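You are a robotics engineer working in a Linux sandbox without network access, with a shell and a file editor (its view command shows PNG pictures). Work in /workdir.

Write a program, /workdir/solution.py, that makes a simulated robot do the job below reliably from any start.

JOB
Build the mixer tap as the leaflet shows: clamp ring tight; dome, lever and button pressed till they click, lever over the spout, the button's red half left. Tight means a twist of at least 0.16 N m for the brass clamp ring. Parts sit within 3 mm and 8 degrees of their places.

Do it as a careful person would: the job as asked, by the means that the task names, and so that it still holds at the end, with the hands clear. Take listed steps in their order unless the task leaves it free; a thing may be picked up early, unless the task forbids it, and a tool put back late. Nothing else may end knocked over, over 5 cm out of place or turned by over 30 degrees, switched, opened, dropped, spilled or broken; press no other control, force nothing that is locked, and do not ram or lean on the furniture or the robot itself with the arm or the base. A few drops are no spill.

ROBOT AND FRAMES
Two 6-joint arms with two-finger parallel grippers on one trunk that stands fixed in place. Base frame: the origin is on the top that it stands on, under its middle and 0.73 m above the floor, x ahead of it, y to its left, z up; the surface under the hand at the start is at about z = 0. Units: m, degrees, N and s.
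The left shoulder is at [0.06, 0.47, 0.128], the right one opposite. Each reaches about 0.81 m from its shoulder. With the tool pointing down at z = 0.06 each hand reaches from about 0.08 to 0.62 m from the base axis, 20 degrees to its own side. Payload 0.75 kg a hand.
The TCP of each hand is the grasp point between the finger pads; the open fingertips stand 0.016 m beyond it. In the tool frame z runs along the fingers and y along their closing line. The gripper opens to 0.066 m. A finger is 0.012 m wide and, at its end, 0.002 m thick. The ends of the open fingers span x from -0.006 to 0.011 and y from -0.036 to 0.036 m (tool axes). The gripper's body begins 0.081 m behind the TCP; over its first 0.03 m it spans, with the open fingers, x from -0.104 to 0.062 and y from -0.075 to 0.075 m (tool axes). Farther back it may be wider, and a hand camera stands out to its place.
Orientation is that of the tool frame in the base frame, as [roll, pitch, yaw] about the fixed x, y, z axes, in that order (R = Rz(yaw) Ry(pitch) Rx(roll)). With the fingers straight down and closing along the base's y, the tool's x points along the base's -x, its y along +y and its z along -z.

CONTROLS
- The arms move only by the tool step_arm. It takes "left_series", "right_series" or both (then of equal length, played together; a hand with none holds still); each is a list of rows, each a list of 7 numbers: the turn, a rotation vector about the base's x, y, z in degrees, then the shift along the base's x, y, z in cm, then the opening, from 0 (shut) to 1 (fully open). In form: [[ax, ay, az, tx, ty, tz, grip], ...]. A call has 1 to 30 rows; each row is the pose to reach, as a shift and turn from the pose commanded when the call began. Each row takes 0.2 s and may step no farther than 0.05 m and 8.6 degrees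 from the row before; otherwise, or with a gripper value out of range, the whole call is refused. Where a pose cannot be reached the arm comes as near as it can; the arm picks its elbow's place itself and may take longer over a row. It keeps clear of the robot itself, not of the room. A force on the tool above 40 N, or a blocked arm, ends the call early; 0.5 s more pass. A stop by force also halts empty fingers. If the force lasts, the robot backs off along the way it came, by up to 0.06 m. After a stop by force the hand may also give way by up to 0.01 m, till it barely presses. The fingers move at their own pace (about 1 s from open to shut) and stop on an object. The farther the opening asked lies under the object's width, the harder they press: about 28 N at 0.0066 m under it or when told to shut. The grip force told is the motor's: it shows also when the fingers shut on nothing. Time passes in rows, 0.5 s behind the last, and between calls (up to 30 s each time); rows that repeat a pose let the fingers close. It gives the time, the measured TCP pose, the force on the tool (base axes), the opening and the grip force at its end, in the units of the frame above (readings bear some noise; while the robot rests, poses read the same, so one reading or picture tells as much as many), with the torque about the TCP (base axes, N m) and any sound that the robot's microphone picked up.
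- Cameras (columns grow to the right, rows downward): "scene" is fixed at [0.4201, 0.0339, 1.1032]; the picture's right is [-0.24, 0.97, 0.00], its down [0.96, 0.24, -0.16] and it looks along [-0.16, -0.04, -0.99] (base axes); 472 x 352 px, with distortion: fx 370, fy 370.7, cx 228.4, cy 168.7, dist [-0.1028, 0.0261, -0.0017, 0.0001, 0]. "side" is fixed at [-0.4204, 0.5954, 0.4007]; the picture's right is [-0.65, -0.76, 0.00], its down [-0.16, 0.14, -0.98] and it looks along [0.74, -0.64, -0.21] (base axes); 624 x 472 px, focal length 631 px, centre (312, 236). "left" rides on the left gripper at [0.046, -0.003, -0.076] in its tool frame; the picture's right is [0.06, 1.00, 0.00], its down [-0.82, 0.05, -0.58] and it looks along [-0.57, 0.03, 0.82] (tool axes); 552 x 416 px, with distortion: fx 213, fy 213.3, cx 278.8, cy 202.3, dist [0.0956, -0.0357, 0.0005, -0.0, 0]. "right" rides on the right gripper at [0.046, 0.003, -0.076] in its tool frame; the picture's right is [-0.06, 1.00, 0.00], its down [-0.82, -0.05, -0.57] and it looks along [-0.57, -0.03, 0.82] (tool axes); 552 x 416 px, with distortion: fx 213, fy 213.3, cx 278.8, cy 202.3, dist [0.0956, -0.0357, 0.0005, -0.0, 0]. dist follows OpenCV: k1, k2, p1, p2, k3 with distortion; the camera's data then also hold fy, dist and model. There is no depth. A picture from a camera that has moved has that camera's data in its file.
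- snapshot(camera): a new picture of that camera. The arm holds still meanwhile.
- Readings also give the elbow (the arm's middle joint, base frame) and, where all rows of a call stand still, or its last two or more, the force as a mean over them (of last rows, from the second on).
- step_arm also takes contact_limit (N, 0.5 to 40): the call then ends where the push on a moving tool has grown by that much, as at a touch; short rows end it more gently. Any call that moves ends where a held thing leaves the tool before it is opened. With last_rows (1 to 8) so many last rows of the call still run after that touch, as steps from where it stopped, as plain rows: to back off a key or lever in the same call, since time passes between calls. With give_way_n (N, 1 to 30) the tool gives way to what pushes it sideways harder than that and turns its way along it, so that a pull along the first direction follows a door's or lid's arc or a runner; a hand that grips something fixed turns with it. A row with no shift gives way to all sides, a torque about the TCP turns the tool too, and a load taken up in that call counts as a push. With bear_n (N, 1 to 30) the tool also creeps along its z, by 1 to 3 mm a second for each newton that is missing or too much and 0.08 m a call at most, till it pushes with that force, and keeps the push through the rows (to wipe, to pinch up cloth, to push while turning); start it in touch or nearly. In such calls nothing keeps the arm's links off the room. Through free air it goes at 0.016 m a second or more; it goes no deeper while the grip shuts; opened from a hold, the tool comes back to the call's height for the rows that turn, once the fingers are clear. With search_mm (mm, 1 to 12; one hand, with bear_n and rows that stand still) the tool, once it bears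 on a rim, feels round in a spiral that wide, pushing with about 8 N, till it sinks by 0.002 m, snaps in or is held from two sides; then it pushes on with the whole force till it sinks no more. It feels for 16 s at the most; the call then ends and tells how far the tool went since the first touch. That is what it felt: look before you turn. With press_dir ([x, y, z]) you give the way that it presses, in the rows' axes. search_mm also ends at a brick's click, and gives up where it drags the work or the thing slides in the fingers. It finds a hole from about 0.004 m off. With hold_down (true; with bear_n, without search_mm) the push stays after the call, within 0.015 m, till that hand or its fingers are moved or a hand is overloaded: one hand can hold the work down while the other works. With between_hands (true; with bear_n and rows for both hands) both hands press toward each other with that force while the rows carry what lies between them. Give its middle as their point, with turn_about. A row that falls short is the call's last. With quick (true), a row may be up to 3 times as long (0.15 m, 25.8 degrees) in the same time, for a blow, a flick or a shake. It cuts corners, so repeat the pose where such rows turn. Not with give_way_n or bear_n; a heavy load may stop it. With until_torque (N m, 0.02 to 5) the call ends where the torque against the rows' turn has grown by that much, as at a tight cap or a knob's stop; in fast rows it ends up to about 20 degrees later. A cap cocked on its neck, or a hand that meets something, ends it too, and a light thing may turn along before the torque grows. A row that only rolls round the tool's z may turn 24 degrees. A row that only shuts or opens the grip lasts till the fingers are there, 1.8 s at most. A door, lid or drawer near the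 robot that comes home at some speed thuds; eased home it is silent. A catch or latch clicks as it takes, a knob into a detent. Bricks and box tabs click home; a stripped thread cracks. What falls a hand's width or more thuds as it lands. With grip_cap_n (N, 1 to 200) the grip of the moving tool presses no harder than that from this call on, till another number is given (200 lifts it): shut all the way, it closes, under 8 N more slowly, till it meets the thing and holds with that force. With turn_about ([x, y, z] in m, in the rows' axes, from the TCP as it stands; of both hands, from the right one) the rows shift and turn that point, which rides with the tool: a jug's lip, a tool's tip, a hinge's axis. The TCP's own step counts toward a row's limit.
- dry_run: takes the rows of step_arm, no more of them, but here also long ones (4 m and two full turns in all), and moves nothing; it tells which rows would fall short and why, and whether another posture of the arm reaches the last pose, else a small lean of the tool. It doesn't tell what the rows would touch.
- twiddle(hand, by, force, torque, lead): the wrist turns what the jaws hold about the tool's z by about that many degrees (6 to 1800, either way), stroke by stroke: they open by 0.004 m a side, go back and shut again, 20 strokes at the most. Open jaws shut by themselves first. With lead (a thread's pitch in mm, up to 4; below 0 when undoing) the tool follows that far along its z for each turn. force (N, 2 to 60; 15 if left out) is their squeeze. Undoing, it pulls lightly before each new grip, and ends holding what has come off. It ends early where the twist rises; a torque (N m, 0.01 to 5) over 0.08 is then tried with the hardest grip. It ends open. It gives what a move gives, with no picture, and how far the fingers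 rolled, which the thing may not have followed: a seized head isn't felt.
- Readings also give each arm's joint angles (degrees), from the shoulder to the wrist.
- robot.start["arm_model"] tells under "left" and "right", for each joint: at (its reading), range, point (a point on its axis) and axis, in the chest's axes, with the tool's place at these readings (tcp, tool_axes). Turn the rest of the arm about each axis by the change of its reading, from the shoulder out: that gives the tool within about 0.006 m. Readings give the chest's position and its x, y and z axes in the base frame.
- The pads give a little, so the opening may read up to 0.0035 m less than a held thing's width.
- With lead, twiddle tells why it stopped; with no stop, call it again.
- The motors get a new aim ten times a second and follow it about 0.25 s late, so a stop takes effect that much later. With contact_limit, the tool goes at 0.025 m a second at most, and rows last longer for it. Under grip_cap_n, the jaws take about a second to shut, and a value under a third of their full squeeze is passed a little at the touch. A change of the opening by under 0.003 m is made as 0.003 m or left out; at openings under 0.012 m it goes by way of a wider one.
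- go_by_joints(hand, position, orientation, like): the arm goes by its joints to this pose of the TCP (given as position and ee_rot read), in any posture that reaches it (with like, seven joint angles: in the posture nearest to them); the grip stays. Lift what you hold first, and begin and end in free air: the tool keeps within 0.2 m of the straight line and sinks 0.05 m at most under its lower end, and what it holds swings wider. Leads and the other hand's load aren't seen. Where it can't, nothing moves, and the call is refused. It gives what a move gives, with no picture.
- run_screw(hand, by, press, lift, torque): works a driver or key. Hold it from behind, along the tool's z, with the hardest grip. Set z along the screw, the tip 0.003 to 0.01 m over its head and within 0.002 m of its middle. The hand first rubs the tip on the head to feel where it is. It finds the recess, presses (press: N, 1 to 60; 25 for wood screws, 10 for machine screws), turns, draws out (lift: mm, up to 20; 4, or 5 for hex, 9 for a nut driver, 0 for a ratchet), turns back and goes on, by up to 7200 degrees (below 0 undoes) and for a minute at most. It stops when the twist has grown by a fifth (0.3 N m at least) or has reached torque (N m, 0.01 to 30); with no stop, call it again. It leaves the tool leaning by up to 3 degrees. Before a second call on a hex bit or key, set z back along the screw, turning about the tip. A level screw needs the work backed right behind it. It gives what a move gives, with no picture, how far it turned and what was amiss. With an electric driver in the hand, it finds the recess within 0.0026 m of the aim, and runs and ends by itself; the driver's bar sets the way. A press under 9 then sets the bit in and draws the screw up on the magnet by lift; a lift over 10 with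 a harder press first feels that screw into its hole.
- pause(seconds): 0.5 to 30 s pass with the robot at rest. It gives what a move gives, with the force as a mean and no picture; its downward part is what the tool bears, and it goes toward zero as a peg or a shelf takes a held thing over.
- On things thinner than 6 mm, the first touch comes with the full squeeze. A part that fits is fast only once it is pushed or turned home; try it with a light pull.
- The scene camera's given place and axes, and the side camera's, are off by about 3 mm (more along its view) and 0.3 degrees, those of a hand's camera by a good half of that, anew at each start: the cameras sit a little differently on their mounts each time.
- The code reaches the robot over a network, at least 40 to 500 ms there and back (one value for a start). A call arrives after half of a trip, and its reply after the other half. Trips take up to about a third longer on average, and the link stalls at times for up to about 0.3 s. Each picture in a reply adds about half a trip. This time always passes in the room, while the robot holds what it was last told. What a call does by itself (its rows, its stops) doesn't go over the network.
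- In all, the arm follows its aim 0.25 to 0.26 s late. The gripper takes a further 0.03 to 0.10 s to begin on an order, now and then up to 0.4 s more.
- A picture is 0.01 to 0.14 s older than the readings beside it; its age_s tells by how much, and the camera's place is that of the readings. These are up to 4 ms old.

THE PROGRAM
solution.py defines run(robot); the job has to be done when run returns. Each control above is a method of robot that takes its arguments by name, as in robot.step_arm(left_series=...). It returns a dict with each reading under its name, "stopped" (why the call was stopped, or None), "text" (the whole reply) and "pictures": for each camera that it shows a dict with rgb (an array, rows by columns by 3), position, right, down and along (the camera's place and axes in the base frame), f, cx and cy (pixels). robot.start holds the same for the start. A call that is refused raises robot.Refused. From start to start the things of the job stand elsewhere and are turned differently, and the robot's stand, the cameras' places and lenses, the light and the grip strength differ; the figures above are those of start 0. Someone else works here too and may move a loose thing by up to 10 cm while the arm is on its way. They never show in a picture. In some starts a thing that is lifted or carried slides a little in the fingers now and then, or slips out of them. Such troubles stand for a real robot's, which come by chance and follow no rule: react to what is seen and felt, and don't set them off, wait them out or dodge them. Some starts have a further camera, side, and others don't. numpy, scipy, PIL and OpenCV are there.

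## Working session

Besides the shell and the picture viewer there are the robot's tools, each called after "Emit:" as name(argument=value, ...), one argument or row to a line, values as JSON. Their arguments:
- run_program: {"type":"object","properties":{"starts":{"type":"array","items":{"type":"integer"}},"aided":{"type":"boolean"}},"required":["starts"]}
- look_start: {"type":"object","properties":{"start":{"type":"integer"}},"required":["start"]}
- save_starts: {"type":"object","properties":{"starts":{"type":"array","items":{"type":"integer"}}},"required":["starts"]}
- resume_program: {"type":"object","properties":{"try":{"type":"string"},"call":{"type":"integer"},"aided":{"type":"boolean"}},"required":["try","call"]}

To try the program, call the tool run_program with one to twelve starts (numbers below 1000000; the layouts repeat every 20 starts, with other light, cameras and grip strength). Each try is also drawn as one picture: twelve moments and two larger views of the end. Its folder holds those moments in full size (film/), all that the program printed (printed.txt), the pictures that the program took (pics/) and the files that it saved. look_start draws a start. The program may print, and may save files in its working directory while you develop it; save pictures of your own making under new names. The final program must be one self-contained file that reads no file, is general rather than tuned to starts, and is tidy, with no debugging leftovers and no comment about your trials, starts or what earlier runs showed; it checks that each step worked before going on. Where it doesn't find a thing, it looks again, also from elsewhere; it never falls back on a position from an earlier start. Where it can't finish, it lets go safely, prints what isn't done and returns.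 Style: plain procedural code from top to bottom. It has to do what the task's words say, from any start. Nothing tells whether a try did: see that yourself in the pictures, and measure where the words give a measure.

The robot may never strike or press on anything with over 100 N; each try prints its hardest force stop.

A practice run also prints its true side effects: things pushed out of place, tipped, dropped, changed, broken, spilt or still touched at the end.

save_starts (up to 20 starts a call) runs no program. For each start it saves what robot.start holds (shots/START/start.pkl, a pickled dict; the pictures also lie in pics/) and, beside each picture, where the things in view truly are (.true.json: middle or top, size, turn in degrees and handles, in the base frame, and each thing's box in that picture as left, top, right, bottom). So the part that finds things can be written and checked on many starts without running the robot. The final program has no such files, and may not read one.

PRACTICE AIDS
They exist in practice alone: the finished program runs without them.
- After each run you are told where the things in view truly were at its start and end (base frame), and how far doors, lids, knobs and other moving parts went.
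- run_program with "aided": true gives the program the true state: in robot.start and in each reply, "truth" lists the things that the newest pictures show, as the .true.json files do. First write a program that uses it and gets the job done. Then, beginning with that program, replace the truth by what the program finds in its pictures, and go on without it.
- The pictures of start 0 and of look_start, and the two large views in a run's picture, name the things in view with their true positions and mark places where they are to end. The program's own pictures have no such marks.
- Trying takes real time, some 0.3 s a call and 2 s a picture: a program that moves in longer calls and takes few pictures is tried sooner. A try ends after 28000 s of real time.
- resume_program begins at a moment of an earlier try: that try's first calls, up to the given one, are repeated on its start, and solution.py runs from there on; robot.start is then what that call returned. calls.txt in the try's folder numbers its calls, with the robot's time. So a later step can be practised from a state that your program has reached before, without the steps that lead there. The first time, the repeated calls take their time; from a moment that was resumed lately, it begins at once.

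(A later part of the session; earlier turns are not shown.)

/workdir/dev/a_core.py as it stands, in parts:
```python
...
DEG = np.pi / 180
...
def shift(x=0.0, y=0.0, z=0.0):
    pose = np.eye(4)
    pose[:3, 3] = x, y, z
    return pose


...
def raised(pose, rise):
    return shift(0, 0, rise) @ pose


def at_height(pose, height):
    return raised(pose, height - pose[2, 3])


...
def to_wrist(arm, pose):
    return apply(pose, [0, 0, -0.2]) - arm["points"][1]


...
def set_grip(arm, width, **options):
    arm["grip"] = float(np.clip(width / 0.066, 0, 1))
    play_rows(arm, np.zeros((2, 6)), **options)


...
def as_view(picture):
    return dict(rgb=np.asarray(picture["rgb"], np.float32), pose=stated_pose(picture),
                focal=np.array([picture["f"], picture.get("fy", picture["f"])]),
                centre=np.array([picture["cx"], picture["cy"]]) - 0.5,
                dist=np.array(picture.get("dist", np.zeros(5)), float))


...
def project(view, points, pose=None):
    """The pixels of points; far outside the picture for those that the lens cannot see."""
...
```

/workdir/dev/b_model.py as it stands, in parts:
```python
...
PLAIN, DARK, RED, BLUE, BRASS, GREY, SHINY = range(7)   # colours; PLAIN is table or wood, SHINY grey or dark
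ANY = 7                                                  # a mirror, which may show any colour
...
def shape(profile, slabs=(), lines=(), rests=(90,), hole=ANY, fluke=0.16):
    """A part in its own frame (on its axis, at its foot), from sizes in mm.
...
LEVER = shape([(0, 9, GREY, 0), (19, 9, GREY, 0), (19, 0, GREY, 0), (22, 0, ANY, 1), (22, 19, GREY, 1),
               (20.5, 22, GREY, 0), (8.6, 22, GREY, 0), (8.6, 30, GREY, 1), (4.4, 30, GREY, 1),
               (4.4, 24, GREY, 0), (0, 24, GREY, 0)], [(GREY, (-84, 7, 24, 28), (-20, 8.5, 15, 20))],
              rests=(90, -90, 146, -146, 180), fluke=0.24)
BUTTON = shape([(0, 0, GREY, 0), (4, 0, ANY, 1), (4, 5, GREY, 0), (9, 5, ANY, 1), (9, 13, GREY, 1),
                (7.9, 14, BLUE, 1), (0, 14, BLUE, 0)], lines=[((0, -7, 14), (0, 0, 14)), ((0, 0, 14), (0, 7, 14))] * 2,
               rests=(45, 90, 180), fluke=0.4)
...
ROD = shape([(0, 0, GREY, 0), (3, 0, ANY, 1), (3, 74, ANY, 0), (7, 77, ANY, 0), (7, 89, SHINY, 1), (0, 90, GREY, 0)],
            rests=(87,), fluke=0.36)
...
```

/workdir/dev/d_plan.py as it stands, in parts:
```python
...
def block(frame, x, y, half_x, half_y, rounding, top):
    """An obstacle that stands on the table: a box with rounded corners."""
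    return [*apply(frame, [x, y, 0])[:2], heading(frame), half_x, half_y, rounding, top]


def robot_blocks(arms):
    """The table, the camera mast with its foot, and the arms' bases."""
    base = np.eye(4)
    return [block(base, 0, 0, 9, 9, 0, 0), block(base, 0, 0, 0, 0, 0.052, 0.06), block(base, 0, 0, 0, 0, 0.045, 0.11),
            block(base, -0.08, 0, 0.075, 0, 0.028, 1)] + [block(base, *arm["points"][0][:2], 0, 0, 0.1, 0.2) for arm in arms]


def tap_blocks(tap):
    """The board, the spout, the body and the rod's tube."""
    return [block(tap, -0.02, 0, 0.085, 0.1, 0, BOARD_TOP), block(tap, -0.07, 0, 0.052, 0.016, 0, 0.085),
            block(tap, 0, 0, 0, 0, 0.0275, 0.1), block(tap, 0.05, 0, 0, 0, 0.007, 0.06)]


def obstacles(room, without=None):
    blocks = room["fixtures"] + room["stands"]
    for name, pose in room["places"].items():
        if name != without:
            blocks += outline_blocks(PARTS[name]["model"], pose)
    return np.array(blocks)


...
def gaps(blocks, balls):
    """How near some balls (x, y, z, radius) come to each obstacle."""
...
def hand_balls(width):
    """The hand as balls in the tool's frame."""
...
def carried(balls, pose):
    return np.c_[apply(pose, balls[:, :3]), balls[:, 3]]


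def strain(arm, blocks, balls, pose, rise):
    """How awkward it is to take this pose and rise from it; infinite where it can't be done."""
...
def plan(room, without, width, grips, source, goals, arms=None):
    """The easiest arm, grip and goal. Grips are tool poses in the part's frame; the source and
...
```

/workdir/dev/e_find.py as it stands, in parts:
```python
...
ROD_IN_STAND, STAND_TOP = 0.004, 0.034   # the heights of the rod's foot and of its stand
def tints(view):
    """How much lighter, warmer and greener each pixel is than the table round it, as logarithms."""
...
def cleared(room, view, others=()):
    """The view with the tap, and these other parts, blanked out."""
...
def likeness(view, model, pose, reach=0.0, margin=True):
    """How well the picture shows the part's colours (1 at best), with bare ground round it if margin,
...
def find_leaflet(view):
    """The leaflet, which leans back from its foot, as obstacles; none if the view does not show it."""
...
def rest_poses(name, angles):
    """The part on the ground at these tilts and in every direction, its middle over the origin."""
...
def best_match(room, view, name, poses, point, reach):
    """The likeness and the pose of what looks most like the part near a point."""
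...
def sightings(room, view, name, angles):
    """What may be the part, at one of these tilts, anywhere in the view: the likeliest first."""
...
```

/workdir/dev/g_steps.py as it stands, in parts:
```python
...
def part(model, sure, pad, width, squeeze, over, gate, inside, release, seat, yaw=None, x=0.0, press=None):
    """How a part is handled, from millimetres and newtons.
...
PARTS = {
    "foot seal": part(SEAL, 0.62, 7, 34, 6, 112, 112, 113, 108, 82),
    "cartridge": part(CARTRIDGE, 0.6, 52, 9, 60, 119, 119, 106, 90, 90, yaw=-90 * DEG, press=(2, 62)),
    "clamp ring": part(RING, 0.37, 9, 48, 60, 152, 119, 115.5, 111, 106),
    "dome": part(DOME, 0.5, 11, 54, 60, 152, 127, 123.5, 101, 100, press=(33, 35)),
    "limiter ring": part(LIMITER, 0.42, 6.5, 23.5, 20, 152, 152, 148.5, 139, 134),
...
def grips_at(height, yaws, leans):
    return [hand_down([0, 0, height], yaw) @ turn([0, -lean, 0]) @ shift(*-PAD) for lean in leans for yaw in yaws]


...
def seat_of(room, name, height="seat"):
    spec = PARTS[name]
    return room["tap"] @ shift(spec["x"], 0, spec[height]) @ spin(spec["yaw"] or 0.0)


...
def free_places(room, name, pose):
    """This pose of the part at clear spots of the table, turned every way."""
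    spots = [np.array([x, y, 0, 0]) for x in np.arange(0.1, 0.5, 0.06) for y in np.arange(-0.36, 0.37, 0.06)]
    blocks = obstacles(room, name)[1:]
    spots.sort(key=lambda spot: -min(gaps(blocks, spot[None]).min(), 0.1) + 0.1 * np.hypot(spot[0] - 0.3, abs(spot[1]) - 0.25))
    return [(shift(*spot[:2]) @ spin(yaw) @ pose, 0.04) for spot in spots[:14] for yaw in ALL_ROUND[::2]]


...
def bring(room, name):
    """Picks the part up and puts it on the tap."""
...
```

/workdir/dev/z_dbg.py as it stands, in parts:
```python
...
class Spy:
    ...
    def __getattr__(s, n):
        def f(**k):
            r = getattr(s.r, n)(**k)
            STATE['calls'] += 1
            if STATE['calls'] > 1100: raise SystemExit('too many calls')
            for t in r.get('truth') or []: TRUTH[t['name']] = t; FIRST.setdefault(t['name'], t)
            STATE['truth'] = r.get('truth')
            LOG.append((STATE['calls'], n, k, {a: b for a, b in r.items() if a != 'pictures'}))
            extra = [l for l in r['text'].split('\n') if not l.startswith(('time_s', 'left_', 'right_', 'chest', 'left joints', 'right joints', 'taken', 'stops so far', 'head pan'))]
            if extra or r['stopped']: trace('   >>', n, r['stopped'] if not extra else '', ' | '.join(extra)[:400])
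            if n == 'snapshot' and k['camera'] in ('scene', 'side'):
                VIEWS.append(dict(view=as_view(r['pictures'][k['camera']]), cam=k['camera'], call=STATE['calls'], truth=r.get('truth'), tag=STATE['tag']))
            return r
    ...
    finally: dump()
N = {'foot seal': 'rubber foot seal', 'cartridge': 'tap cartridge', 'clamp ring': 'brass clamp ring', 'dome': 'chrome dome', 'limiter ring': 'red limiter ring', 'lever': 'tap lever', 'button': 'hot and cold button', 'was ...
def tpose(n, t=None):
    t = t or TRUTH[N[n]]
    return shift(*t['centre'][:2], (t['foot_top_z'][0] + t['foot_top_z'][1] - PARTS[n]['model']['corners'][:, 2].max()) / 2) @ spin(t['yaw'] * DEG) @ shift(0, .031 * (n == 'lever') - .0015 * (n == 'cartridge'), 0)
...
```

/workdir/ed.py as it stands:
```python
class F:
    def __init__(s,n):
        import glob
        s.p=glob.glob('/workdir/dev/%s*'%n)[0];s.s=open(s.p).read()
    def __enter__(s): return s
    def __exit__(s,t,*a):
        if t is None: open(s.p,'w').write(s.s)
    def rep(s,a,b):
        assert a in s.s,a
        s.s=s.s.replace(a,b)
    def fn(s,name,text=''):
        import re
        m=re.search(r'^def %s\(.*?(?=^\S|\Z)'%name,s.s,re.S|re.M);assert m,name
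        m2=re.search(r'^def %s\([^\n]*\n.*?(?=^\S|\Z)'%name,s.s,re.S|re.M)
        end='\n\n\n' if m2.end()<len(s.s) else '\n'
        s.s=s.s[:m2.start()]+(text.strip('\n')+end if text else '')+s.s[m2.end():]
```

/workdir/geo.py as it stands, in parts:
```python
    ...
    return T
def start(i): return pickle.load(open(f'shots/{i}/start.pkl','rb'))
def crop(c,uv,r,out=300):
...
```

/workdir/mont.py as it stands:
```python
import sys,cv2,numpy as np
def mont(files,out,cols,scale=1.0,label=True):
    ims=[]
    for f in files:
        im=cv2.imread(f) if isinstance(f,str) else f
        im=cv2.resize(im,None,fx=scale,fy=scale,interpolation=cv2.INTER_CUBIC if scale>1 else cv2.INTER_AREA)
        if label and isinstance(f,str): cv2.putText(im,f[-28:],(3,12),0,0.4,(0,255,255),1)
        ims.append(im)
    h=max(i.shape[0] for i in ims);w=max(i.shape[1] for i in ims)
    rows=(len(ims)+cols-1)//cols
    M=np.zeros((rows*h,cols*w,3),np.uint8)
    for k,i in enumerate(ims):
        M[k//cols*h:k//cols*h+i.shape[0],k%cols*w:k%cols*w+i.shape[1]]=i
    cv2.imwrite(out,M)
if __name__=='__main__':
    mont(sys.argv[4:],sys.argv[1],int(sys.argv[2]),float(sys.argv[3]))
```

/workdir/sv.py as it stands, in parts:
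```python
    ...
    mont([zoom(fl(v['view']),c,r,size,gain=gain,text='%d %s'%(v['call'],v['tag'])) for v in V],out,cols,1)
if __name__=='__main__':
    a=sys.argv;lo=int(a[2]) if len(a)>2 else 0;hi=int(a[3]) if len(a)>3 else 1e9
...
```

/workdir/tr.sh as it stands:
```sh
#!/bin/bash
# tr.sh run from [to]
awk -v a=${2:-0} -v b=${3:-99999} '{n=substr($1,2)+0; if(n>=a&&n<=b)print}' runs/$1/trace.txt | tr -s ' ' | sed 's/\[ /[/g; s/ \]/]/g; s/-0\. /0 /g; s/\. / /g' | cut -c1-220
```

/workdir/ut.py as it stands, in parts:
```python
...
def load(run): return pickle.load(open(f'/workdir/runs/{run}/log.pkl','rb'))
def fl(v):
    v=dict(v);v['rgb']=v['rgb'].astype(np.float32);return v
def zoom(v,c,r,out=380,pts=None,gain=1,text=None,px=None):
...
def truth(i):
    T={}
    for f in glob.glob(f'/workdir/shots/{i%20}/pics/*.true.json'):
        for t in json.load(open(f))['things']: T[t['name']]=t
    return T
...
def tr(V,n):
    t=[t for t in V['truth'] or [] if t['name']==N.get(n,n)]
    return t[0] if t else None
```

```bash
cd /workdir && cat > t1.py <<'E'
from ut import *
L=load('019_start61');room=L['rooms']['waste rod'][1]
for a in room['arms']: a['tap']=room['tap']
print(room['tap'][:3,3]*1000, room['arms'][1]['limits']/DEG)
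name='waste rod';spec=PARTS[name];pose=room['places'][name]
blocks=obstacles(room,name)
arm=room['arms'][1]
for rel,w in ((.052,.034),(.052,.025)):
  balls=hand_balls(w)
  seat=at_height(seat_of(room,name),rel)
  for lean in [25,28,31,37,43,50,56,65]:
    Y=np.arange(0,140,7.5)
    g=grips_at(spec['pad']+.002,Y*DEG,[lean*DEG])
    st=[max(np.linalg.norm(to_wrist(arm,raised(seat@x,u))) for u in (0,.02)) for x in g]
    print(lean,[(int(Y[k]),int(st[k]*1000),int(gaps(blocks,carried(balls,seat@x)).min()*1000)) for k,x in enumerate(g) if st[k]<.605])
E
python3 t1.py
```

```text
[388.9  50.4   0. ] [[-175.  175.]
 [-104.   70.]
 [   2.  178.]
 [-175.  175.]
 [-105.  126.]
 [-175.  175.]]
25 [(37, 603, -4), (45, 600, -5), (52, 599, -5), (60, 600, -5), (67, 602, -5)]
28 [(22, 603, -2), (30, 597, -5), (37, 592, -4), (45, 589, -7), (52, 588, -7), (60, 589, -7), (67, 591, -5), (75, 595, -1), (82, 601, 0)]
31 [(15, 603, 0), (22, 594, -3), (30, 587, -6), (37, 582, -5), (45, 578, -8), (52, 577, -8), (60, 578, -8), (67, 580, -5), (75, 585, -1), (82, 591, 0), (90, 599, 0)]
37 [(7, 598, -1), (15, 586, -3), (22, 576, -5), (30, 567, -5), (37, 561, -6), (45, 557, -9), (52, 555, -10), (60, 556, -8), (67, 559, -5), (75, 565, -1), (82, 573, -1), (90, 583, 1), (97, 594, 2)]
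43 [(0, 600, -1), (7, 585, -2), (15, 571, -7), (22, 559, -7), (30, 549, -7), (37, 541, -7), (45, 536, -10), (52, 534, -11), (60, 535, -8), (67, 539, -4), (75, 546, -3), (82, 555, -1), (90, 566, 2), (97, 580, 2), (105, 595, 3)]
50 [(0, 588, -13), (7, 570, -11), (15, 554, -8), (22, 540, -11), (30, 528, -11), (37, 519, -11), (45, 513, -11), (52, 511, -11), (60, 512, -8), (67, 517, -4), (75, 524, -3), (82, 535, 0), (90, 548, 2), (97, 564, 3), (105, 581, 4), (112, 600, 6)]
56 [(0, 578, -21), (7, 558, -11), (15, 540, -11), (22, 525, -13), (30, 511, -15), (37, 502, -15), (45, 495, -15), (52, 493, -13), (60, 494, -8), (67, 499, -5), (75, 508, -3), (82, 520, 0), (90, 534, 2), (97, 552, 3), (105, 571, 5), (112, 592, 6)]
65 [(0, 565, -21), (7, 543, -11), (15, 523, -12), (22, 505, -16), (30, 490, -15), (37, 479, -17), (45, 471, -19), (52, 468, -12), (60, 470, -8), (67, 476, -5), (75, 486, -2), (82, 499, 1), (90, 516, 2), (97, 536, 4), (105, 558, 4), (112, 581, 5)]
25 [(37, 603, -3), (45, 600, -5), (52, 599, -5), (60, 600, -3), (67, 602, -1)]
28 [(22, 603, -3), (30, 597, -1), (37, 592, -4), (45, 589, -5), (52, 588, -5), (60, 589, -4), (67, 591, -1), (75, 595, 1), (82, 601, 2)]
31 [(15, 603, -1), (22, 594, -4), (30, 587, -1), (37, 582, -4), (45, 578, -6), (52, 577, -6), (60, 578, -4), (67, 580, 0), (75, 585, 0), (82, 591, 2), (90, 599, 4)]
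37 [(7, 598, -3), (15, 586, -3), (22, 576, -7), (30, 567, -3), (37, 561, -5), (45, 557, -7), (52, 555, -6), (60, 556, -4), (67, 559, 0), (75, 565, 0), (82, 573, 2), (90, 583, 5), (97, 594, 6)]
43 [(0, 600, -1), (7, 585, -5), (15, 571, -7), (22, 559, -7), (30, 549, -7), (37, 541, -7), (45, 536, -7), (52, 534, -7), (60, 535, -5), (67, 539, 0), (75, 546, 0), (82, 555, 3), (90, 566, 6), (97, 580, 6), (105, 595, 7)]
50 [(0, 588, -13), (7, 570, -11), (15, 554, -10), (22, 540, -11), (30, 528, -11), (37, 519, -11), (45, 513, -11), (52, 511, -10), (60, 512, -4), (67, 517, -1), (75, 524, 0), (82, 535, 3), (90, 548, 6), (97, 564, 6), (105, 581, 7), (112, 600, 9)]
56 [(0, 578, -21), (7, 558, -11), (15, 540, -11), (22, 525, -13), (30, 511, -14), (37, 502, -15), (45, 495, -15), (52, 493, -10), (60, 494, -4), (67, 499, -1), (75, 508, 0), (82, 520, 4), (90, 534, 5), (97, 552, 6), (105, 571, 9), (112, 592, 9)]
65 [(0, 565, -21), (7, 543, -11), (15, 523, -16), (22, 505, -17), (30, 490, -14), (37, 479, -20), (45, 471, -16), (52, 468, -9), (60, 470, -4), (67, 476, -2), (75, 486, 1), (82, 499, 4), (90, 516, 5), (97, 536, 7), (105, 558, 9), (112, 581, 9)]
```

```bash
cd /workdir && python3 - <<'E'
from ed import F
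with F('b_') as f:
    f.rep('''DOME = shape([(25, 0, GREY, 1), (27, 0, ANY, 1), (27, 22, GREY, 1), (25, 30, GREY, 0), (20.8, 35, GREY, 0),
              (14.7, 35, DARK, 1), (14.7, 33, DARK, 0), (25, 27, DARK, 0)], rests=(90, 180), hole=DARK)''',
'''DOME = shape([(25, 0, GREY, 1), (27, 0, ANY, 1), (27, 28, GREY, 1), (20.8, 35, GREY, 1),
              (14.7, 35, DARK, 1), (14.7, 33, DARK, 0), (25, 27, DARK, 0)], rests=(90, 180), hole=DARK)''')
with F('d_') as f:
    f.rep('''    blocks, balls = obstacles(room, without), hand_balls(width)
    least, best''','''    blocks = obstacles(room, without)
    taking, leaving = (hand_balls(min(0.066, width + extra)) for extra in openings)
    least, best''')
    f.rep("def plan(room, without, width, grips, source, goals, arms=None):","def plan(room, without, width, grips, source, goals, arms=None, openings=(0, 0)):")
    f.rep("strain(arm, blocks, balls, source[0]","strain(arm, blocks, taking, source[0]")
    f.rep("strain(arm, blocks, balls, goal @ grip","strain(arm, blocks, leaving, goal @ grip")
with F('g_') as f:
    f.rep('plan(room, name, min(0.066, width + 0.02), grips, (pose, 0.05), free_places(room, name, rest))','plan(room, name, width, grips, (pose, 0.05), free_places(room, name, rest), None, OPENINGS)')
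    f.rep('plan(room, name, min(0.066, spec["width"] + 0.02), grips, (pose, 0.05), goals)','plan(room, name, spec["width"], grips, (pose, 0.05), goals, None, OPENINGS)')
    f.rep('''FALLEN = 35 * DEG''','''FALLEN = 35 * DEG
OPENINGS = (0.02, 0.011)   # how much wider than a part the fingers open to take it and to leave it''')
    f.rep('min(1.0, (width + 0.02) / 0.066)','min(1.0, (width + OPENINGS[0]) / 0.066)')
    f.rep('set_grip(arm, width + 0.011)','set_grip(arm, width + OPENINGS[1])')
    f.rep('25, -25, 31, 37])','25, -25, 31, 37, 43, 50])')
    f.rep('part(ROD, 0.65, 83, 14, 60, 62, 60, 56.5, 42, 18, x=50)','part(ROD, 0.65, 84, 14, 60, 62, 60, 56.5, 46, 18, x=50)')
    f.rep('part(BUTTON, 0.3, 10, 18, 60, 165, 165, 163.5, 159, 159,','part(BUTTON, 0.3, 12, 18, 60, 165, 165, 163.5, 161, 159,')
    f.rep('part(LEVER, 0.6, 9','part(LEVER, 0.52, 9')
E
cat > t2.py <<'E'
"""plans for all layouts from truth"""
from ut import *
import copy,time
L=load('019_start61');room0=L['rooms']['foot seal'][1]
out=[]
def trace(*a):
    if a[0]=='plan': out.append('%s %.1f/%d'%(a[1][0],a[2],round(a[4])))
def make_room(i):
    room=copy.deepcopy(room0);T=truth(i);r=T[N['waste rod']]['centre']
    room['tap']=tap=shift(r[0]-.08,r[1]+.2)
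    for a in room['arms']: a['tap']=tap;a['fix'][:]=0;a['parked']=True
    S=pickle.load(open(f'shots/{i}/start.pkl','rb'));scene=as_view(S['pictures']['scene'])
    room['fixtures']=robot_blocks(room['arms'])+tap_blocks(tap)+find_leaflet(scene)
    st=shift(*r[:2]);room['stands']=[block(st,0,0,.014,.014,0,STAND_TOP),block(tap,0,-.19,.02,.02,0,.012)]
    room['places']={n:tpose(n,T[N[n]]) for n in PARTS if N[n] in T}
    return room
def take(*a): pass
def put_on(*a): pass
if __name__=='__main__':
  for i in range(20):
    room=make_room(i);out.clear();t=time.time()
    for n in PARTS:
        try: bring(room,n)
        except Setback: out.append('FAIL')
        except KeyError: out.append('?')
        room['places'][n]=seat_of(room,n);room['done'].append(n)
    print(i,' | '.join(out),'%.0fs'%(time.time()-t))
E
python3 t2.py
```

```text
0 ? | ? | ? | ? | ? | ? | ? | ? 2s
1 ? | ? | ? | ? | ? | ? | ? | ? 2s
2 ? | ? | ? | ? | ? | ? | ? | ? 3s
3 ? | ? | ? | ? | ? | ? | ? | ? 3s
4 ? | ? | ? | ? | ? | ? | ? | ? 2s
5 ? | ? | ? | ? | ? | ? | ? | ? 3s
6 ? | ? | ? | ? | ? | ? | ? | ? 3s
7 ? | ? | ? | ? | ? | ? | ? | ? 2s
8 ? | ? | ? | ? | ? | ? | FAIL | ? 2s
9 ? | ? | ? | ? | ? | ? | ? | ? 2s
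10 ? | ? | ? | ? | ? | ? | ? | ? 3s
11 ? | ? | ? | ? | ? | ? | ? | ? 2s
12 ? | ? | ? | ? | ? | ? | ? | ? 2s
13 ? | ? | ? | ? | ? | ? | ? | ? 2s
14 ? | ? | ? | ? | ? | ? | ? | ? 2s
15 ? | ? | ? | ? | ? | ? | ? | ? 3s
16 ? | ? | ? | ? | ? | ? | ? | ? 2s
17 ? | ? | ? | ? | ? | ? | ? | ? 2s
18 ? | ? | ? | ? | ? | ? | ? | ? 2s
19 ? | ? | ? | ? | ? | ? | ? | ? 2s
```

```bash
cd /workdir && sed -i 's/^if __name__==.__main__.:/import ut;ut.take=take;ut.put_on=put_on;ut.trace=trace\n&/' t2.py && python3 t2.py
```

```text
0 r 1.6/18 | l 1.4/18 | l 1.7/10 | r 2.3/10 | l 1.8/10 | r 1.4/10 | r 1.9/10 | r 4.3/18 2s
1 l 2.4/25 | l 1.0/10 | l 1.3/10 | l 3.5/25 | l 1.4/10 | r 3.8/25 | r 5.5/31 | r 7.8/37 2s
2 l 0.8/0 | l 0.4/0 | l 1.0/0 | r 1.7/0 | l 1.0/0 | r 0.6/0 | r 0.6/0 | r 0.8/0 3s
3 l 0.4/0 | l 0.5/0 | l 1.0/0 | r 2.3/10 | l 1.2/0 | r 1.6/10 | r 1.5/10 | r 3.5/18 2s
4 l 0.4/0 | l 0.4/0 | l 1.0/0 | r 2.6/18 | l 1.3/10 | r 2.0/18 | r 6.4/37 | r 4.8/18 2s
5 l 0.7/10 | l 1.2/18 | l 1.6/10 | r 2.3/10 | l 1.8/10 | r 1.4/10 | r 1.7/10 | r 4.3/18 3s
6 l 0.4/0 | l 0.4/0 | l 1.0/0 | r 2.8/18 | l 1.0/0 | r 1.2/10 | r 1.2/10 | r 3.5/18 2s
7 l 1.5/10 | l 1.3/18 | l 1.6/10 | r 2.3/10 | l 1.8/10 | r 9.3/50 | r 1.7/10 | r 4.3/18 2s
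8 l 0.4/0 | l 0.4/0 | l 1.0/0 | l 1.7/0 | l 1.0/0 | r 5.4/37 | FAIL | l 5.3/37 2s
9 l 0.4/0 | l 0.7/10 | l 1.2/0 | r 1.9/0 | l 3.7/10 | r 0.8/0 | r 0.9/0 | r 1.3/0 2s
10 l 0.9/10 | l 0.9/10 | l 1.4/10 | r 1.7/0 | l 1.4/10 | r 0.6/0 | r 0.5/0 | r 0.7/0 2s
11 l 0.6/0 | l 0.4/0 | l 1.8/10 | r 2.3/10 | l 1.0/0 | r 1.2/10 | l 3.5/10 | r 3.5/18 2s
12 l 0.4/0 | l 0.7/10 | l 1.2/0 | r 1.9/0 | r 1.1/0 | r 0.9/10 | r 2.8/10 | r 1.3/0 2s
13 l 0.7/10 | l 1.0/10 | l 1.3/10 | l 2.0/10 | l 1.4/10 | r 3.7/31 | l 5.5/31 | r 7.8/37 2s
14 r 1.2/10 | l 4.0/25 | l 3.6/25 | r 2.0/10 | r 1.4/10 | r 1.2/10 | r 1.3/10 | r 3.6/18 2s
15 l 0.4/0 | l 1.0/10 | l 1.0/0 | l 2.6/18 | l 1.5/10 | r 4.4/31 | l 1.7/10 | l 3.5/31 3s
16 l 0.7/10 | l 1.3/18 | l 1.6/10 | r 2.3/10 | l 1.8/10 | r 1.3/10 | l 1.7/10 | r 4.3/18 2s
17 l 0.7/10 | l 1.4/10 | l 2.0/18 | r 2.3/10 | l 1.8/10 | r 1.6/10 | r 1.7/10 | r 4.3/18 2s
18 l 0.4/0 | l 0.4/0 | l 1.0/0 | l 2.0/10 | l 1.0/0 | r 1.9/18 | r 6.6/18 | r 4.8/18 2s
19 l 0.8/10 | l 0.5/0 | l 1.0/0 | l 2.0/10 | l 1.0/0 | r 2.0/18 | r 3.5/18 | r 4.8/18 3s
```

```bash
cd /workdir && for d in runs/01[0-9]_start*; do n=$(grep -c 'held thing left\|thud' $d/trace.txt 2>/dev/null); s=$(grep -c '] held' $d/trace.txt 2>/dev/null); [ "${s:-0}" -gt 0 ] && echo "$d held=$s drops=$n $(grep 'SETBACK' $d/trace.txt | grep 'left$\|left t\|not in the f' | cut -c1-22 | tr '\n' ' ')"; done; ./tr.sh 019_start72 429 460 | cut -c1-200
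```

```text
runs/010_start32 held=11 drops=0 
runs/011_start2 held=16 drops=0 
runs/011_start22 held=16 drops=1 
runs/012_start2 held=2 drops=0 
runs/013_start0 held=34 drops=0 
runs/013_start2 held=66 drops=7 [114] SETBACK cartridg [305] SETBACK clamp ri [323] SETBACK clamp ri 
runs/014_start1 held=21 drops=0 [340] SETBACK lever it [352] SETBACK lever it [365] SETBACK lever it [377] SETBACK lever it [390] SETBACK lever it 
runs/014_start12 held=48 drops=0 
runs/014_start14 held=42 drops=2 [77] SETBACK cartridge [399] SETBACK lever it [424] SETBACK lever st 
runs/014_start15 held=50 drops=2 [263] SETBACK dome sto 
runs/014_start6 held=22 drops=0 
runs/014_start8 held=36 drops=0 
runs/017_start61 held=4 drops=0 
runs/017_start66 held=20 drops=0 [62] SETBACK foot seal [80] SETBACK foot seal 
runs/019_start61 held=40 drops=0 
runs/019_start66 held=340 drops=0 
runs/019_start71 held=34 drops=0 
runs/019_start72 held=33 drops=2 [444] SETBACK button s 
[429] STEP button
[429] plan right 0.0002 lean 0.0 yaws 45.0 45.0
[432] inspect button 0.0 0.522 0.637 tilt 0.0059 ERR [1.2 -0.1 0.] yaw -1 | true [81 -230 0.] tilt 0
[432] plan right 3.23 lean 10.0 yaws 97.1 -0.0224
[434] sight 0.567 0.761 ERR [0.7 0.5 0.] yaw -0 | true [81 -230 0.] tilt 0
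[436] sight 0.587 0.788 ERR [0.5 0.4 0.1] yaw -1 | true [81 -230 0.] tilt 0
[439] sight 0.47 0.743 ERR [0.6 0.9 0.2] yaw -1 | true [81 -230 0.] tilt 0
[442] held 0.705 [0.1 0.2 -0.4 -0.1 0 -0.1] ERR [0.7 1.2 -1.3] yaw -0 | true [79 -231 45.] tilt 0
[444] >> step_arm heard: thud | stopped in row 1 (right hand): the held thing left the tool; the commanded pose is now the measured one
[444] SETBACK button stopped in row 1 (right hand): the held thing left the tool; the commanded pose is now the measured one
[446] plan right 0.0678 lean 0.0 yaws -15.0 -15.0
[448] inspect button 45.0 0.548 0.508 tilt 45.0 ERR [-0.9 0 0.8] | true tilt 180
[448] inspect button 90.0 0.946 0.529 tilt 90.0 ERR [-0.6 -0.3 2.] | true tilt 180
[448] inspect button 180.0 0.961 0.604 tilt 180.0 ERR [0.8 -0.1 -0.] | true tilt 180
[448] SETBACK button no hand can set it upright
[449] plan right 0.0568 lean 0.0 yaws -15.0 -15.0
[451] inspect button 45.0 0.449 0.545 tilt 45.0 ERR [-1.2 0.3 0.8] | true tilt 180
[451] inspect button 90.0 0.817 0.466 tilt 90.0 ERR [0.2 -1.4 2.] | true tilt 180
[451] inspect button 180.0 0.757 0.824 tilt 180.0 ERR [0.6 0.1 0.] | true tilt 180
[451] SETBACK button no hand can set it upright
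[452] plan right 0.0879 lean 0.0 yaws 105.0 105.0
[454] inspect button 45.0 0.48 0.517 tilt 45.0 ERR [1.1 -1.4 0.8] | true tilt 180
[454] inspect button 90.0 0.877 0.427 tilt 90.0 ERR [-0.1 -1.2 2.] | true tilt 180
[454] inspect button 180.0 0.861 0.722 tilt 180.0 ERR [0.7 0 -0.] | true tilt 180
[454] SETBACK button no hand can set it upright
[455] plan right 0.0009 lean 0.0 yaws 45.0 45.0
[457] inspect button 45.0 0.484 0.529 tilt 45.0 ERR [0.3 -1 0.8] | true tilt 180
[457] inspect button 90.0 0.873 0.441 tilt 90.0 ERR [-0.5 -0.6 2.] | true tilt 180
[457] inspect button 180.0 0.819 0.778 tilt 180.0 ERR [0.8 -0.3 -0.] | true tilt 180
[457] SETBACK button no hand can set it upright
[458] plan right 0.247 lean 0.0 yaws -75.0 -75.0
```

```bash
cd /workdir && for r in 011_start22 013_start2 014_start14 014_start15; do echo == $r; grep -B3 -A4 'held thing left\|thud' runs/$r/trace.txt | tr -s ' ' | cut -c1-170 | head -40; done
```

```text
== 011_start22
[60] seal done [ 1. 0. 110.] top 0.118 yaw 147.0 tilt 0 tcp [ 0.7 -1.5 208.7] w 0.0437 F [-1. 4.3 -1.7]
[63] cart above [99.6 96.5 0. ] top 0.062 yaw -111.0 tilt 0 tcp [ 99.4 97.3 115.1] w 0.0318 F [-0.5 -0.1 1.4]
[65] settled [ 0. -0.1 1. ]
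[69] >> step_arm stopped in row 1 (left hand): the held thing left the tool; the commanded pose is now the measured one
[70] cart lifted [96.6 97.5 0. ] top 0.062 yaw -109.0 tilt 0 tcp [101.3 95.2 95. ] w 0.0 F [ 0.3 0.2 -1.5]
[70] held [ 4.6 0.9 95.1]
[80] cart hover [96.6 97.5 0. ] top 0.062 yaw -109.0 tilt 0 tcp [ 6.7 -2.7 212.8] w 0.0 F [-0.2 -0.9 -0.5]
[80] held [-88.2 102. 212.6]
== 013_start2
[99] plan left 0.4291 lean 0.0 yaws -110.0 -90.0
[101] sight 0.7036 ERR [-1.1 0.3 0.1] yaw -1 | true [128.6 138.5 0. ] tilt 0
[104] sight 0.7247 ERR [-1. 0.3 0.1] yaw -0 | true [128.6 138.5 0. ] tilt 0
[114] >> step_arm stopped in row 4 (left hand): the held thing left the tool; the commanded pose is now the measured one
[114] SETBACK cartridge stopped in row 4 (left hand): the held thing left the tool; the commanded pose is now the measured one
[120] locate cartridge [0.292, 0.145, 0.031] -111.0 0
[120] plan left 0.4281 lean 0.0 yaws -111.0 -90.0
[122] sight 0.7309 ERR [-0.6 0.3 0.1] yaw -1 | true [105.6 145.5 0. ] tilt 0
[126] sight 0.7355 ERR [-0.7 0.4 0.1] yaw -2 | true [105.6 145.5 0. ] tilt 0
--
[296] plan left 0.4687 lean 0.0 yaws -30.0 -75.0
[298] sight 0.9536 ERR [-1.8 0.2 -0.1] yaw 0 | true [ 88. 329. 0.] tilt 0
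[300] sight 0.8994 ERR [-2. -0.2 -0.1] yaw 0 | true [ 88. 329. 0.] tilt 0
[305] >> step_arm stopped in row 4 (left hand): the held thing left the tool; the commanded pose is now the measured one
[305] SETBACK clamp ring stopped in row 4 (left hand): the held thing left the tool; the commanded pose is now the measured one
[311] locate clamp ring [0.269, 0.33, 0.01] -173.0 0
[311] plan left 0.4687 lean 0.0 yaws -30.0 -75.0
[313] sight 0.9133 ERR [-1.7 0.1 -0.2] yaw 0 | true [ 84. 330. 0.] tilt 0
[315] sight 0.8938 ERR [-1.8 -0.1 -0.1] yaw 0 | true [ 84. 330. 0.] tilt 0
[323] >> step_arm stopped in row 4 (left hand): the held thing left the tool; the commanded pose is now the measured one
[323] SETBACK clamp ring stopped in row 4 (left hand): the held thing left the tool; the commanded pose is now the measured one
[329] locate clamp ring [0.279, 0.315, 0.01] -175.0 0
[329] plan left 0.4689 lean 0.0 yaws -30.0 -75.0
[331] sight 0.9603 ERR [-1.7 -0.2 -0.1] yaw 0 | true [ 94. 315. 0.] tilt 0
[333] sight 0.9062 ERR [-1.7 -0.4 -0. ] yaw 0 | true [ 94. 315. 0.] tilt 0
--
[369] plan right 0.5811 lean 0.0 yaws 90.0 75.0
[371] sight 0.7434 ERR [ 2.2 -2.5 -0. ] yaw 0 | true [-101. -167. 0.] tilt 0
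[374] sight 0.7848 ERR [ 1.9 -2.5 -0.1] yaw 0 | true [-101. -167. 0.] tilt 0
[379] >> step_arm heard: thud
[380] held 0.7285 [-0. -0.1 -2. -1.8 0.6 -0. ] ERR [-0.9 -1.4 1.8] yaw 0 | true [ 3. 1. 169.5] tilt 2
[385] held 0.6645 [ 0. -0.1 -0.1 -0.5 -0.1 -0. ] ERR [-0.9 -1. 1.6] yaw 0 | true [ 3. -1. 135.] tilt 2
[386] held 0.6776 [-0. -0. -0. -0.2 0. 0. ] ERR [-1. -1. 1.7] yaw 0 | true [ 3. -1. 134.5] tilt 2
[386] dip 0.1367 5.2
== 014_start14
[417] plan right 0.8465 lean 10.0 yaws -85.0 75.0
[419] sight 0.4768 ERR [ 1.4 -1.2 0.1] yaw -2 | true [ -32.1 -289.6 0. ] tilt 0
[421] sight 0.4336 ERR [ 1.4 -1.6 0. ] yaw -2 | true [ -32.1 -289.6 0. ] tilt 0
[424] >> step_arm stopped in row 3 (right hand): the held thing left the tool; the commanded pose is now the measured one
[424] SETBACK lever stopped in row 3 (right hand): the held thing left the tool; the commanded pose is now the measured one
[430] locate lever [0.379, -0.328, 0.015] 124.0 0
[430] plan right 0.8174 lean 10.0 yaws -86.0 60.0
[432] sight 0.4244 ERR [ 1.4 -0.7 0.1] yaw -2 | true [ -31.7 -295.3 0. ] tilt 0
[435] sight 0.4229 ERR [ 1.4 -1.1 -0.1] yaw -2 | true [ -31.7 -295.3 0. ] tilt 0
== 014_start15
[247] plan left 2.4642 lean 18.0 yaws -75.0 -15.0
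[249] sight 0.5466 ERR [-0.3 1.3 -0.1] yaw 0 | true [ -98. -216. 0.] tilt 0
[252] sight 0.5438 ERR [-0.3 1.3 -0. ] yaw 0 | true [ -98. -216. 0.] tilt 0
[263] >> step_arm stopped in row 4 (left hand): the held thing left the tool; the commanded pose is now the measured one
[263] SETBACK dome stopped in row 4 (left hand): the held thing left the tool; the commanded pose is now the measured one
[269] locate dome [0.189, -0.118, 0.018] -140.0 0
[269] plan left 2.4642 lean 18.0 yaws -75.0 -15.0
[271] sight 0.4934 ERR [-0.7 3.9 -0.1] yaw 0 | true [ -81. -301. 0.] tilt 0
[271] SETBACK dome it has moved
```

```bash
cd /workdir && ./tr.sh 019_start71 0 33 | grep 'survey' | cut -c1-200; ./tr.sh 019_start71 443 | grep -v plan | cut -c1-160 | head -40; python3 - <<'E'
from ut import *
L=load('019_start71');room=L['rooms']['button'][1]
print(room['tap'][:3,3]*1000)
ims=[]
for V in L['views']:
    t=tr(V,'button')
    if t and V['call']>=443 and len(ims)<8:
        v=fl(V['view']);print(V['call'],V['cam'],t['centre'],t['tilt'])
        ims.append(zoom(v,t['centre'],.05,260,text=V['call']))
mont(ims,'v/m.png',4,1)
E
```

```text
[30] survey clamp ring 0.336 ERR [-1.8 -3.9 0.] yaw 0 | true [-39 298 0.] tilt 0
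[30] survey limiter ring 0.641 ERR [-2.6 -1.8 0.] yaw 0 | true [-14 154 0.] tilt 0
[30] survey dome 0.39 ERR [233.3 -163.6 0.] yaw 0 | true [-254 -151 0.] tilt 0
[30] survey lever 0.717 ERR [2.8 -3.7 0.] yaw 8 | true [-24.8 -316.7 0.] tilt 0
[30] survey cartridge 0.741 ERR [-0.4 1.7 0.] yaw 111 | true [36.6 260.5 0.] tilt 0
[30] survey foot seal 0.775 ERR [-1 -1.6 0.] yaw 0 | true [116 92 0.] tilt 0
[443] STEP button
[445] lead 0.607 [-27.8 -5.8 9.]
[448] inspect button 45.0 0.386 0.1322 tilt 45.0 ERR [-272.8 90.5 0.7] yaw 82 | true [54 -110 0.] tilt 0
[448] inspect button 90.0 0.384 0.258 tilt 90.0 ERR [-264.6 102.7 2.] yaw 142 | true [54 -110 0.] tilt 0
[448] inspect button 180.0 0.431 0.1848 tilt 180.0 ERR [-224 106.3 0.] yaw 156 | true [54 -110 0.] tilt 0
[448] lead 0.603 [-27.8 -6.3 9.]
[452] inspect button 45.0 0.336 0.1417 tilt 45.0 ERR [-242.1 15.3 0.8] yaw -55 | true [54 -110 0.] tilt 0
[452] inspect button 90.0 0.331 0.202 tilt 90.0 ERR [-245.1 14.7 2.] yaw 169 | true [54 -110 0.] tilt 0
[452] inspect button 180.0 0.401 0.163 tilt 180.0 ERR [-241.8 16 0.] yaw 156 | true [54 -110 0.] tilt 0
[452] lead 0.564 [339 -78.5 9.]
[455] inspect button 90.0 0.502 0.313 tilt 90.0 ERR [105.9 28.1 2.] yaw -173 | true [54 -110 0.] tilt 0
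[455] inspect button 180.0 0.504 0.626 tilt 180.0 ERR [135.9 -12.5 -0.] yaw 156 | true [54 -110 0.] tilt 0
[455] SETBACK button no hand can set it upright
[458] inspect button 45.0 0.391 0.4 tilt 45.0 ERR [148.7 19.4 0.7] yaw -176 | true [54 -110 0.] tilt 0
[458] inspect button 90.0 0.542 0.314 tilt 90.0 ERR [147.9 21 2.] yaw -80 | true [54 -110 0.] tilt 0
[458] inspect button 180.0 0.498 0.304 tilt 180.0 ERR [107.6 28.7 -0.] yaw 156 | true [54 -110 0.] tilt 0
[458] SETBACK button no hand can set it upright
[461] inspect button 45.0 0.365 0.358 tilt 45.0 ERR [143.7 12.3 0.8] yaw -178 | true [54 -110 0.] tilt 0
[461] inspect button 90.0 0.53 0.303 tilt 90.0 ERR [105 22.5 2.] yaw 99 | true [54 -110 0.] tilt 0
[461] inspect button 180.0 0.495 0.231 tilt 180.0 ERR [107.4 27.3 -0.] yaw 156 | true [54 -110 0.] tilt 0
[464] lead 0.607 [-22.7 -5.8 9.]
[467] inspect button 45.0 0.381 0.1583 tilt 45.0 ERR [-266.1 96.8 0.7] yaw 23 | true [54 -110 0.] tilt 0
[467] inspect button 90.0 0.383 0.208 tilt 90.0 ERR [-265.3 101.8 2.] yaw 143 | true [54 -110 0.] tilt 0
[467] inspect button 180.0 0.433 0.242 tilt 180.0 ERR [-224.4 106.1 0.] yaw 156 | true [54 -110 0.] tilt 0
[467] lead 0.596 [-22.7 7.3 9.]
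[471] inspect button 45.0 0.322 0.1417 tilt 45.0 ERR [-241.2 13.2 0.7] yaw -52 | true [54 -110 0.] tilt 0
[471] inspect button 90.0 0.336 0.1154 tilt 90.0 ERR [-244.5 15.5 2.] yaw 169 | true [54 -110 0.] tilt 0
[471] inspect button 180.0 0.387 0.1848 tilt 180.0 ERR [-240.3 15.7 -0.] yaw 156 | true [54 -110 0.] tilt 0
[471] lead 0.573 [339 -78.5 9.]
[474] inspect button 90.0 0.507 0.394 tilt 90.0 ERR [106.6 28.2 2.] yaw -171 | true [54 -110 0.] tilt 0
[474] inspect button 180.0 0.489 0.615 tilt 180.0 ERR [136.2 -12.5 -0.] yaw 156 | true [54 -110 0.] tilt 0
[474] SETBACK button no hand can set it upright
[477] inspect button 45.0 0.389 0.383 tilt 45.0 ERR [148.4 20.5 0.7] yaw -177 | true [54 -110 0.] tilt 0
[477] inspect button 90.0 0.546 0.279 tilt 90.0 ERR [147.5 20.4 2.] yaw -83 | true [54 -110 0.] tilt 0
[477] inspect button 180.0 0.495 0.283 tilt 180.0 ERR [107.6 29.4 -0.] yaw 156 | true [54 -110 0.] tilt 0
[477] SETBACK button no hand can set it upright
[480] inspect button 45.0 0.377 0.345 tilt 45.0 ERR [144.8 10.6 0.8] yaw -178 | true [54 -110 0.] tilt 0
[480] inspect button 90.0 0.525 0.269 tilt 90.0 ERR [104.6 22.4 2.] yaw 95 | true [54 -110 0.] tilt 0
[480] inspect button 180.0 0.485 0.264 tilt 180.0 ERR [107.7 27.4 -0.] yaw 156 | true [54 -110 0.] tilt 0
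[483] lead 0.574 [339 -69.5 9.]
[189.4  49.3   0. ]
445 scene [0.239, -0.06, 0.007] 0
448 left [0.239, -0.06, 0.007] 0
452 right [0.239, -0.06, 0.007] 0
455 right [0.239, -0.06, 0.007] 0
458 right [0.239, -0.06, 0.007] 0
461 right [0.239, -0.06, 0.007] 0
464 scene [0.239, -0.06, 0.007] 0
467 left [0.239, -0.06, 0.007] 0
```

View /workdir/v/m.png

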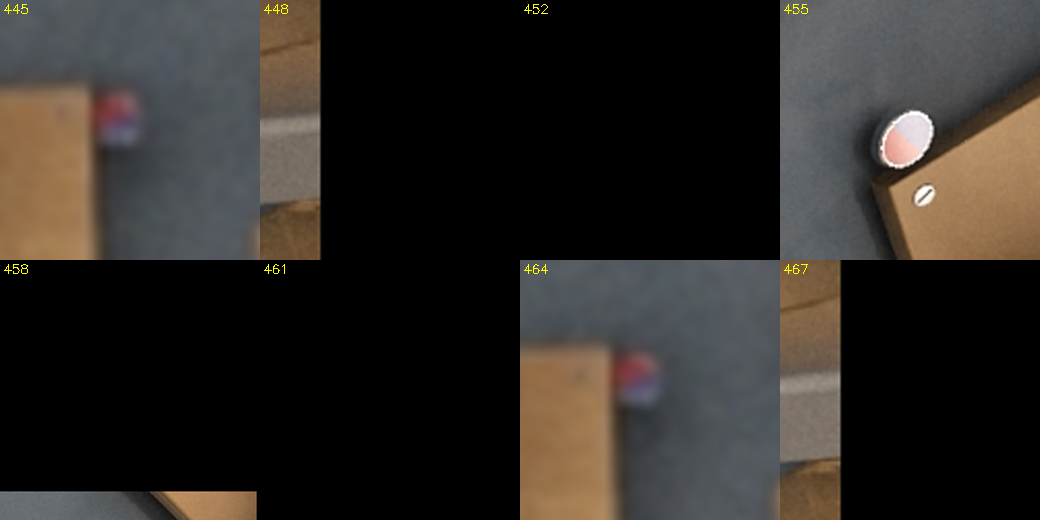

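```bash
cd /workdir && cat > t3.py <<'E'
from ut import *
L=load('019_start71');room=L['rooms']['button'][1]
V=[v for v in L['views'] if v['call']==445][0];v=fl(V['view']);v['pose']=room['scene offset']@v['pose']
c=cleared(room,v,room['places'])
for s,p in sightings(room,c,'button',[0])[:4]: print(s,p[:3,3]*1000)
P=np.array([.243,-.061,0])
s,p=best_match(room,c,'button',rest_poses('button',[0]),P,.01);print(s,p[:3,3]*1000,likeness(c,BUTTON,p,margin=False)[0])
u=np.rint(project(v,P+[0,0,.014])).astype(int);sl=np.s_[u[1]-4:u[1]+5,u[0]-5:u[0]+6]
T=tints(v)
np.set_printoptions(precision=2)
for k in range(3): print(T[sl][...,k])
print(c['colours'][RED][sl]);print(c['colours'][BLUE][sl]);print(c['colours'][PLAIN][sl])
E
python3 t3.py
```

```text
0.17393484211389487 [246.  -62.5   0. ] [0.3]
[[ 0.01 -0.03 -0.14 -0.17 -0.13 -0.1  -0.08 -0.07 -0.06 -0.03 -0.  ]
 [ 0.18  0.09 -0.15 -0.21 -0.12 -0.05 -0.02 -0.06 -0.09 -0.07 -0.04]
 [ 0.29  0.2  -0.12 -0.18 -0.04  0.06  0.11  0.02 -0.09 -0.09 -0.06]
 [ 0.3   0.22 -0.09 -0.17 -0.04  0.06  0.13  0.05 -0.07 -0.1  -0.08]
 [ 0.28  0.2  -0.07 -0.11 -0.04  0.01  0.06  0.03 -0.06 -0.11 -0.1 ]
 [ 0.27  0.19 -0.07 -0.06  0.02  0.05  0.06  0.01 -0.08 -0.14 -0.13]
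 [ 0.26  0.19 -0.08 -0.05  0.07  0.11  0.13  0.03 -0.1  -0.16 -0.13]
 [ 0.28  0.21 -0.1  -0.16 -0.05  0.    0.03 -0.07 -0.16 -0.17 -0.12]
 [ 0.31  0.24 -0.15 -0.42 -0.36 -0.3  -0.25 -0.25 -0.23 -0.19 -0.15]]
[[ 0.27  0.22  0.16  0.1   0.1   0.09  0.06  0.01 -0.02 -0.04 -0.03]
 [ 0.44  0.4   0.35  0.29  0.28  0.25  0.19  0.1   0.01 -0.02 -0.03]
 [ 0.54  0.53  0.57  0.55  0.5   0.41  0.3   0.18  0.07 -0.   -0.03]
 [ 0.61  0.63  0.74  0.75  0.64  0.5   0.33  0.19  0.07 -0.   -0.02]
 [ 0.65  0.67  0.76  0.69  0.55  0.39  0.22  0.11  0.03 -0.02 -0.03]
 [ 0.67  0.67  0.67  0.47  0.28  0.14  0.04  0.   -0.01 -0.02 -0.03]
 [ 0.69  0.64  0.58  0.3   0.09 -0.01 -0.04 -0.02 -0.01 -0.01 -0.02]
 [ 0.69  0.62  0.54  0.26  0.05 -0.02 -0.02 -0.01 -0.   -0.   -0.  ]
 [ 0.68  0.61  0.57  0.33  0.1   0.01 -0.    0.01 -0.   -0.01 -0.01]]
[[-0.01 -0.01 -0.02 -0.03 -0.03 -0.03 -0.03 -0.03 -0.    0.01 -0.  ]
 [-0.   -0.01 -0.05 -0.1  -0.12 -0.1  -0.08 -0.05 -0.02  0.01  0.  ]
 [ 0.01 -0.01 -0.09 -0.2  -0.22 -0.2  -0.14 -0.09 -0.04 -0.    0.01]
 [ 0.02 -0.02 -0.13 -0.27 -0.32 -0.29 -0.21 -0.13 -0.06 -0.01  0.01]
 [ 0.02 -0.02 -0.15 -0.29 -0.35 -0.32 -0.24 -0.14 -0.06 -0.02 -0.  ]
 [ 0.03 -0.01 -0.13 -0.25 -0.28 -0.25 -0.18 -0.11 -0.06 -0.03 -0.  ]
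 [ 0.04  0.01 -0.07 -0.15 -0.17 -0.14 -0.1  -0.06 -0.04 -0.03 -0.01]
 [ 0.04  0.03 -0.01 -0.08 -0.1  -0.09 -0.05 -0.03 -0.02 -0.01 -0.01]
 [ 0.04  0.03  0.01 -0.03 -0.06 -0.06 -0.03 -0.02 -0.    0.   -0.  ]]
[[0.   0.   0.   0.   0.   0.   0.   0.   0.   0.   0.  ]
 [0.   0.   0.   0.09 0.14 0.07 0.   0.   0.   0.   0.  ]
 [0.   0.   0.07 0.61 0.7  0.59 0.23 0.02 0.   0.   0.  ]
 [0.   0.   0.25 0.96 1.   1.   0.59 0.09 0.   0.   0.  ]
 [0.   0.   0.34 1.   1.   1.   0.39 0.01 0.   0.   0.  ]
 [0.   0.   0.24 0.87 0.71 0.12 0.   0.   0.   0.   0.  ]
 [0.   0.   0.   0.3  0.   0.   0.   0.   0.   0.   0.  ]
 [0.   0.   0.   0.   0.   0.   0.   0.   0.   0.   0.  ]
 [0.   0.   0.   0.   0.   0.   0.   0.   0.   0.   0.  ]]
[[0.   0.   0.   0.   0.   0.   0.   0.   0.   0.   0.  ]
 [0.   0.   0.   0.   0.   0.   0.   0.   0.   0.   0.  ]
 [0.   0.   0.   0.   0.   0.   0.   0.   0.   0.   0.  ]
 [0.   0.   0.   0.   0.   0.   0.   0.   0.   0.   0.  ]
 [0.   0.   0.   0.   0.   0.   0.   0.   0.   0.   0.  ]
 [0.   0.   0.   0.   0.   0.28 0.44 0.24 0.03 0.   0.  ]
 [0.   0.   0.   0.   0.1  0.52 0.43 0.15 0.   0.   0.  ]
 [0.   0.   0.   0.   0.   0.23 0.1  0.   0.   0.   0.  ]
 [0.   0.   0.   0.   0.   0.   0.   0.   0.   0.   0.  ]]
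[[0.71 0.86 0.51 0.17 0.23 0.23 0.   0.   0.   0.   0.  ]
 [0.04 0.   0.51 0.71 0.41 0.16 0.32 0.34 0.   0.   0.  ]
 [0.   0.   0.25 0.61 0.7  0.59 0.23 0.02 0.07 0.   0.  ]
 [0.   0.   0.25 0.96 1.   1.   0.59 0.09 0.09 0.   0.  ]
 [0.   0.   0.34 1.   1.   1.   0.39 0.01 0.   0.   0.  ]
 [0.   0.   0.24 0.87 0.71 0.28 0.44 0.24 0.03 0.   0.  ]
 [0.   0.   0.15 0.3  0.1  0.52 0.43 0.15 0.   0.   0.  ]
 [0.   0.   0.25 0.54 0.   0.23 0.1  0.   0.   0.   0.  ]
 [0.   0.   0.32 1.   0.68 0.18 0.   0.02 0.   0.   0.  ]]
```

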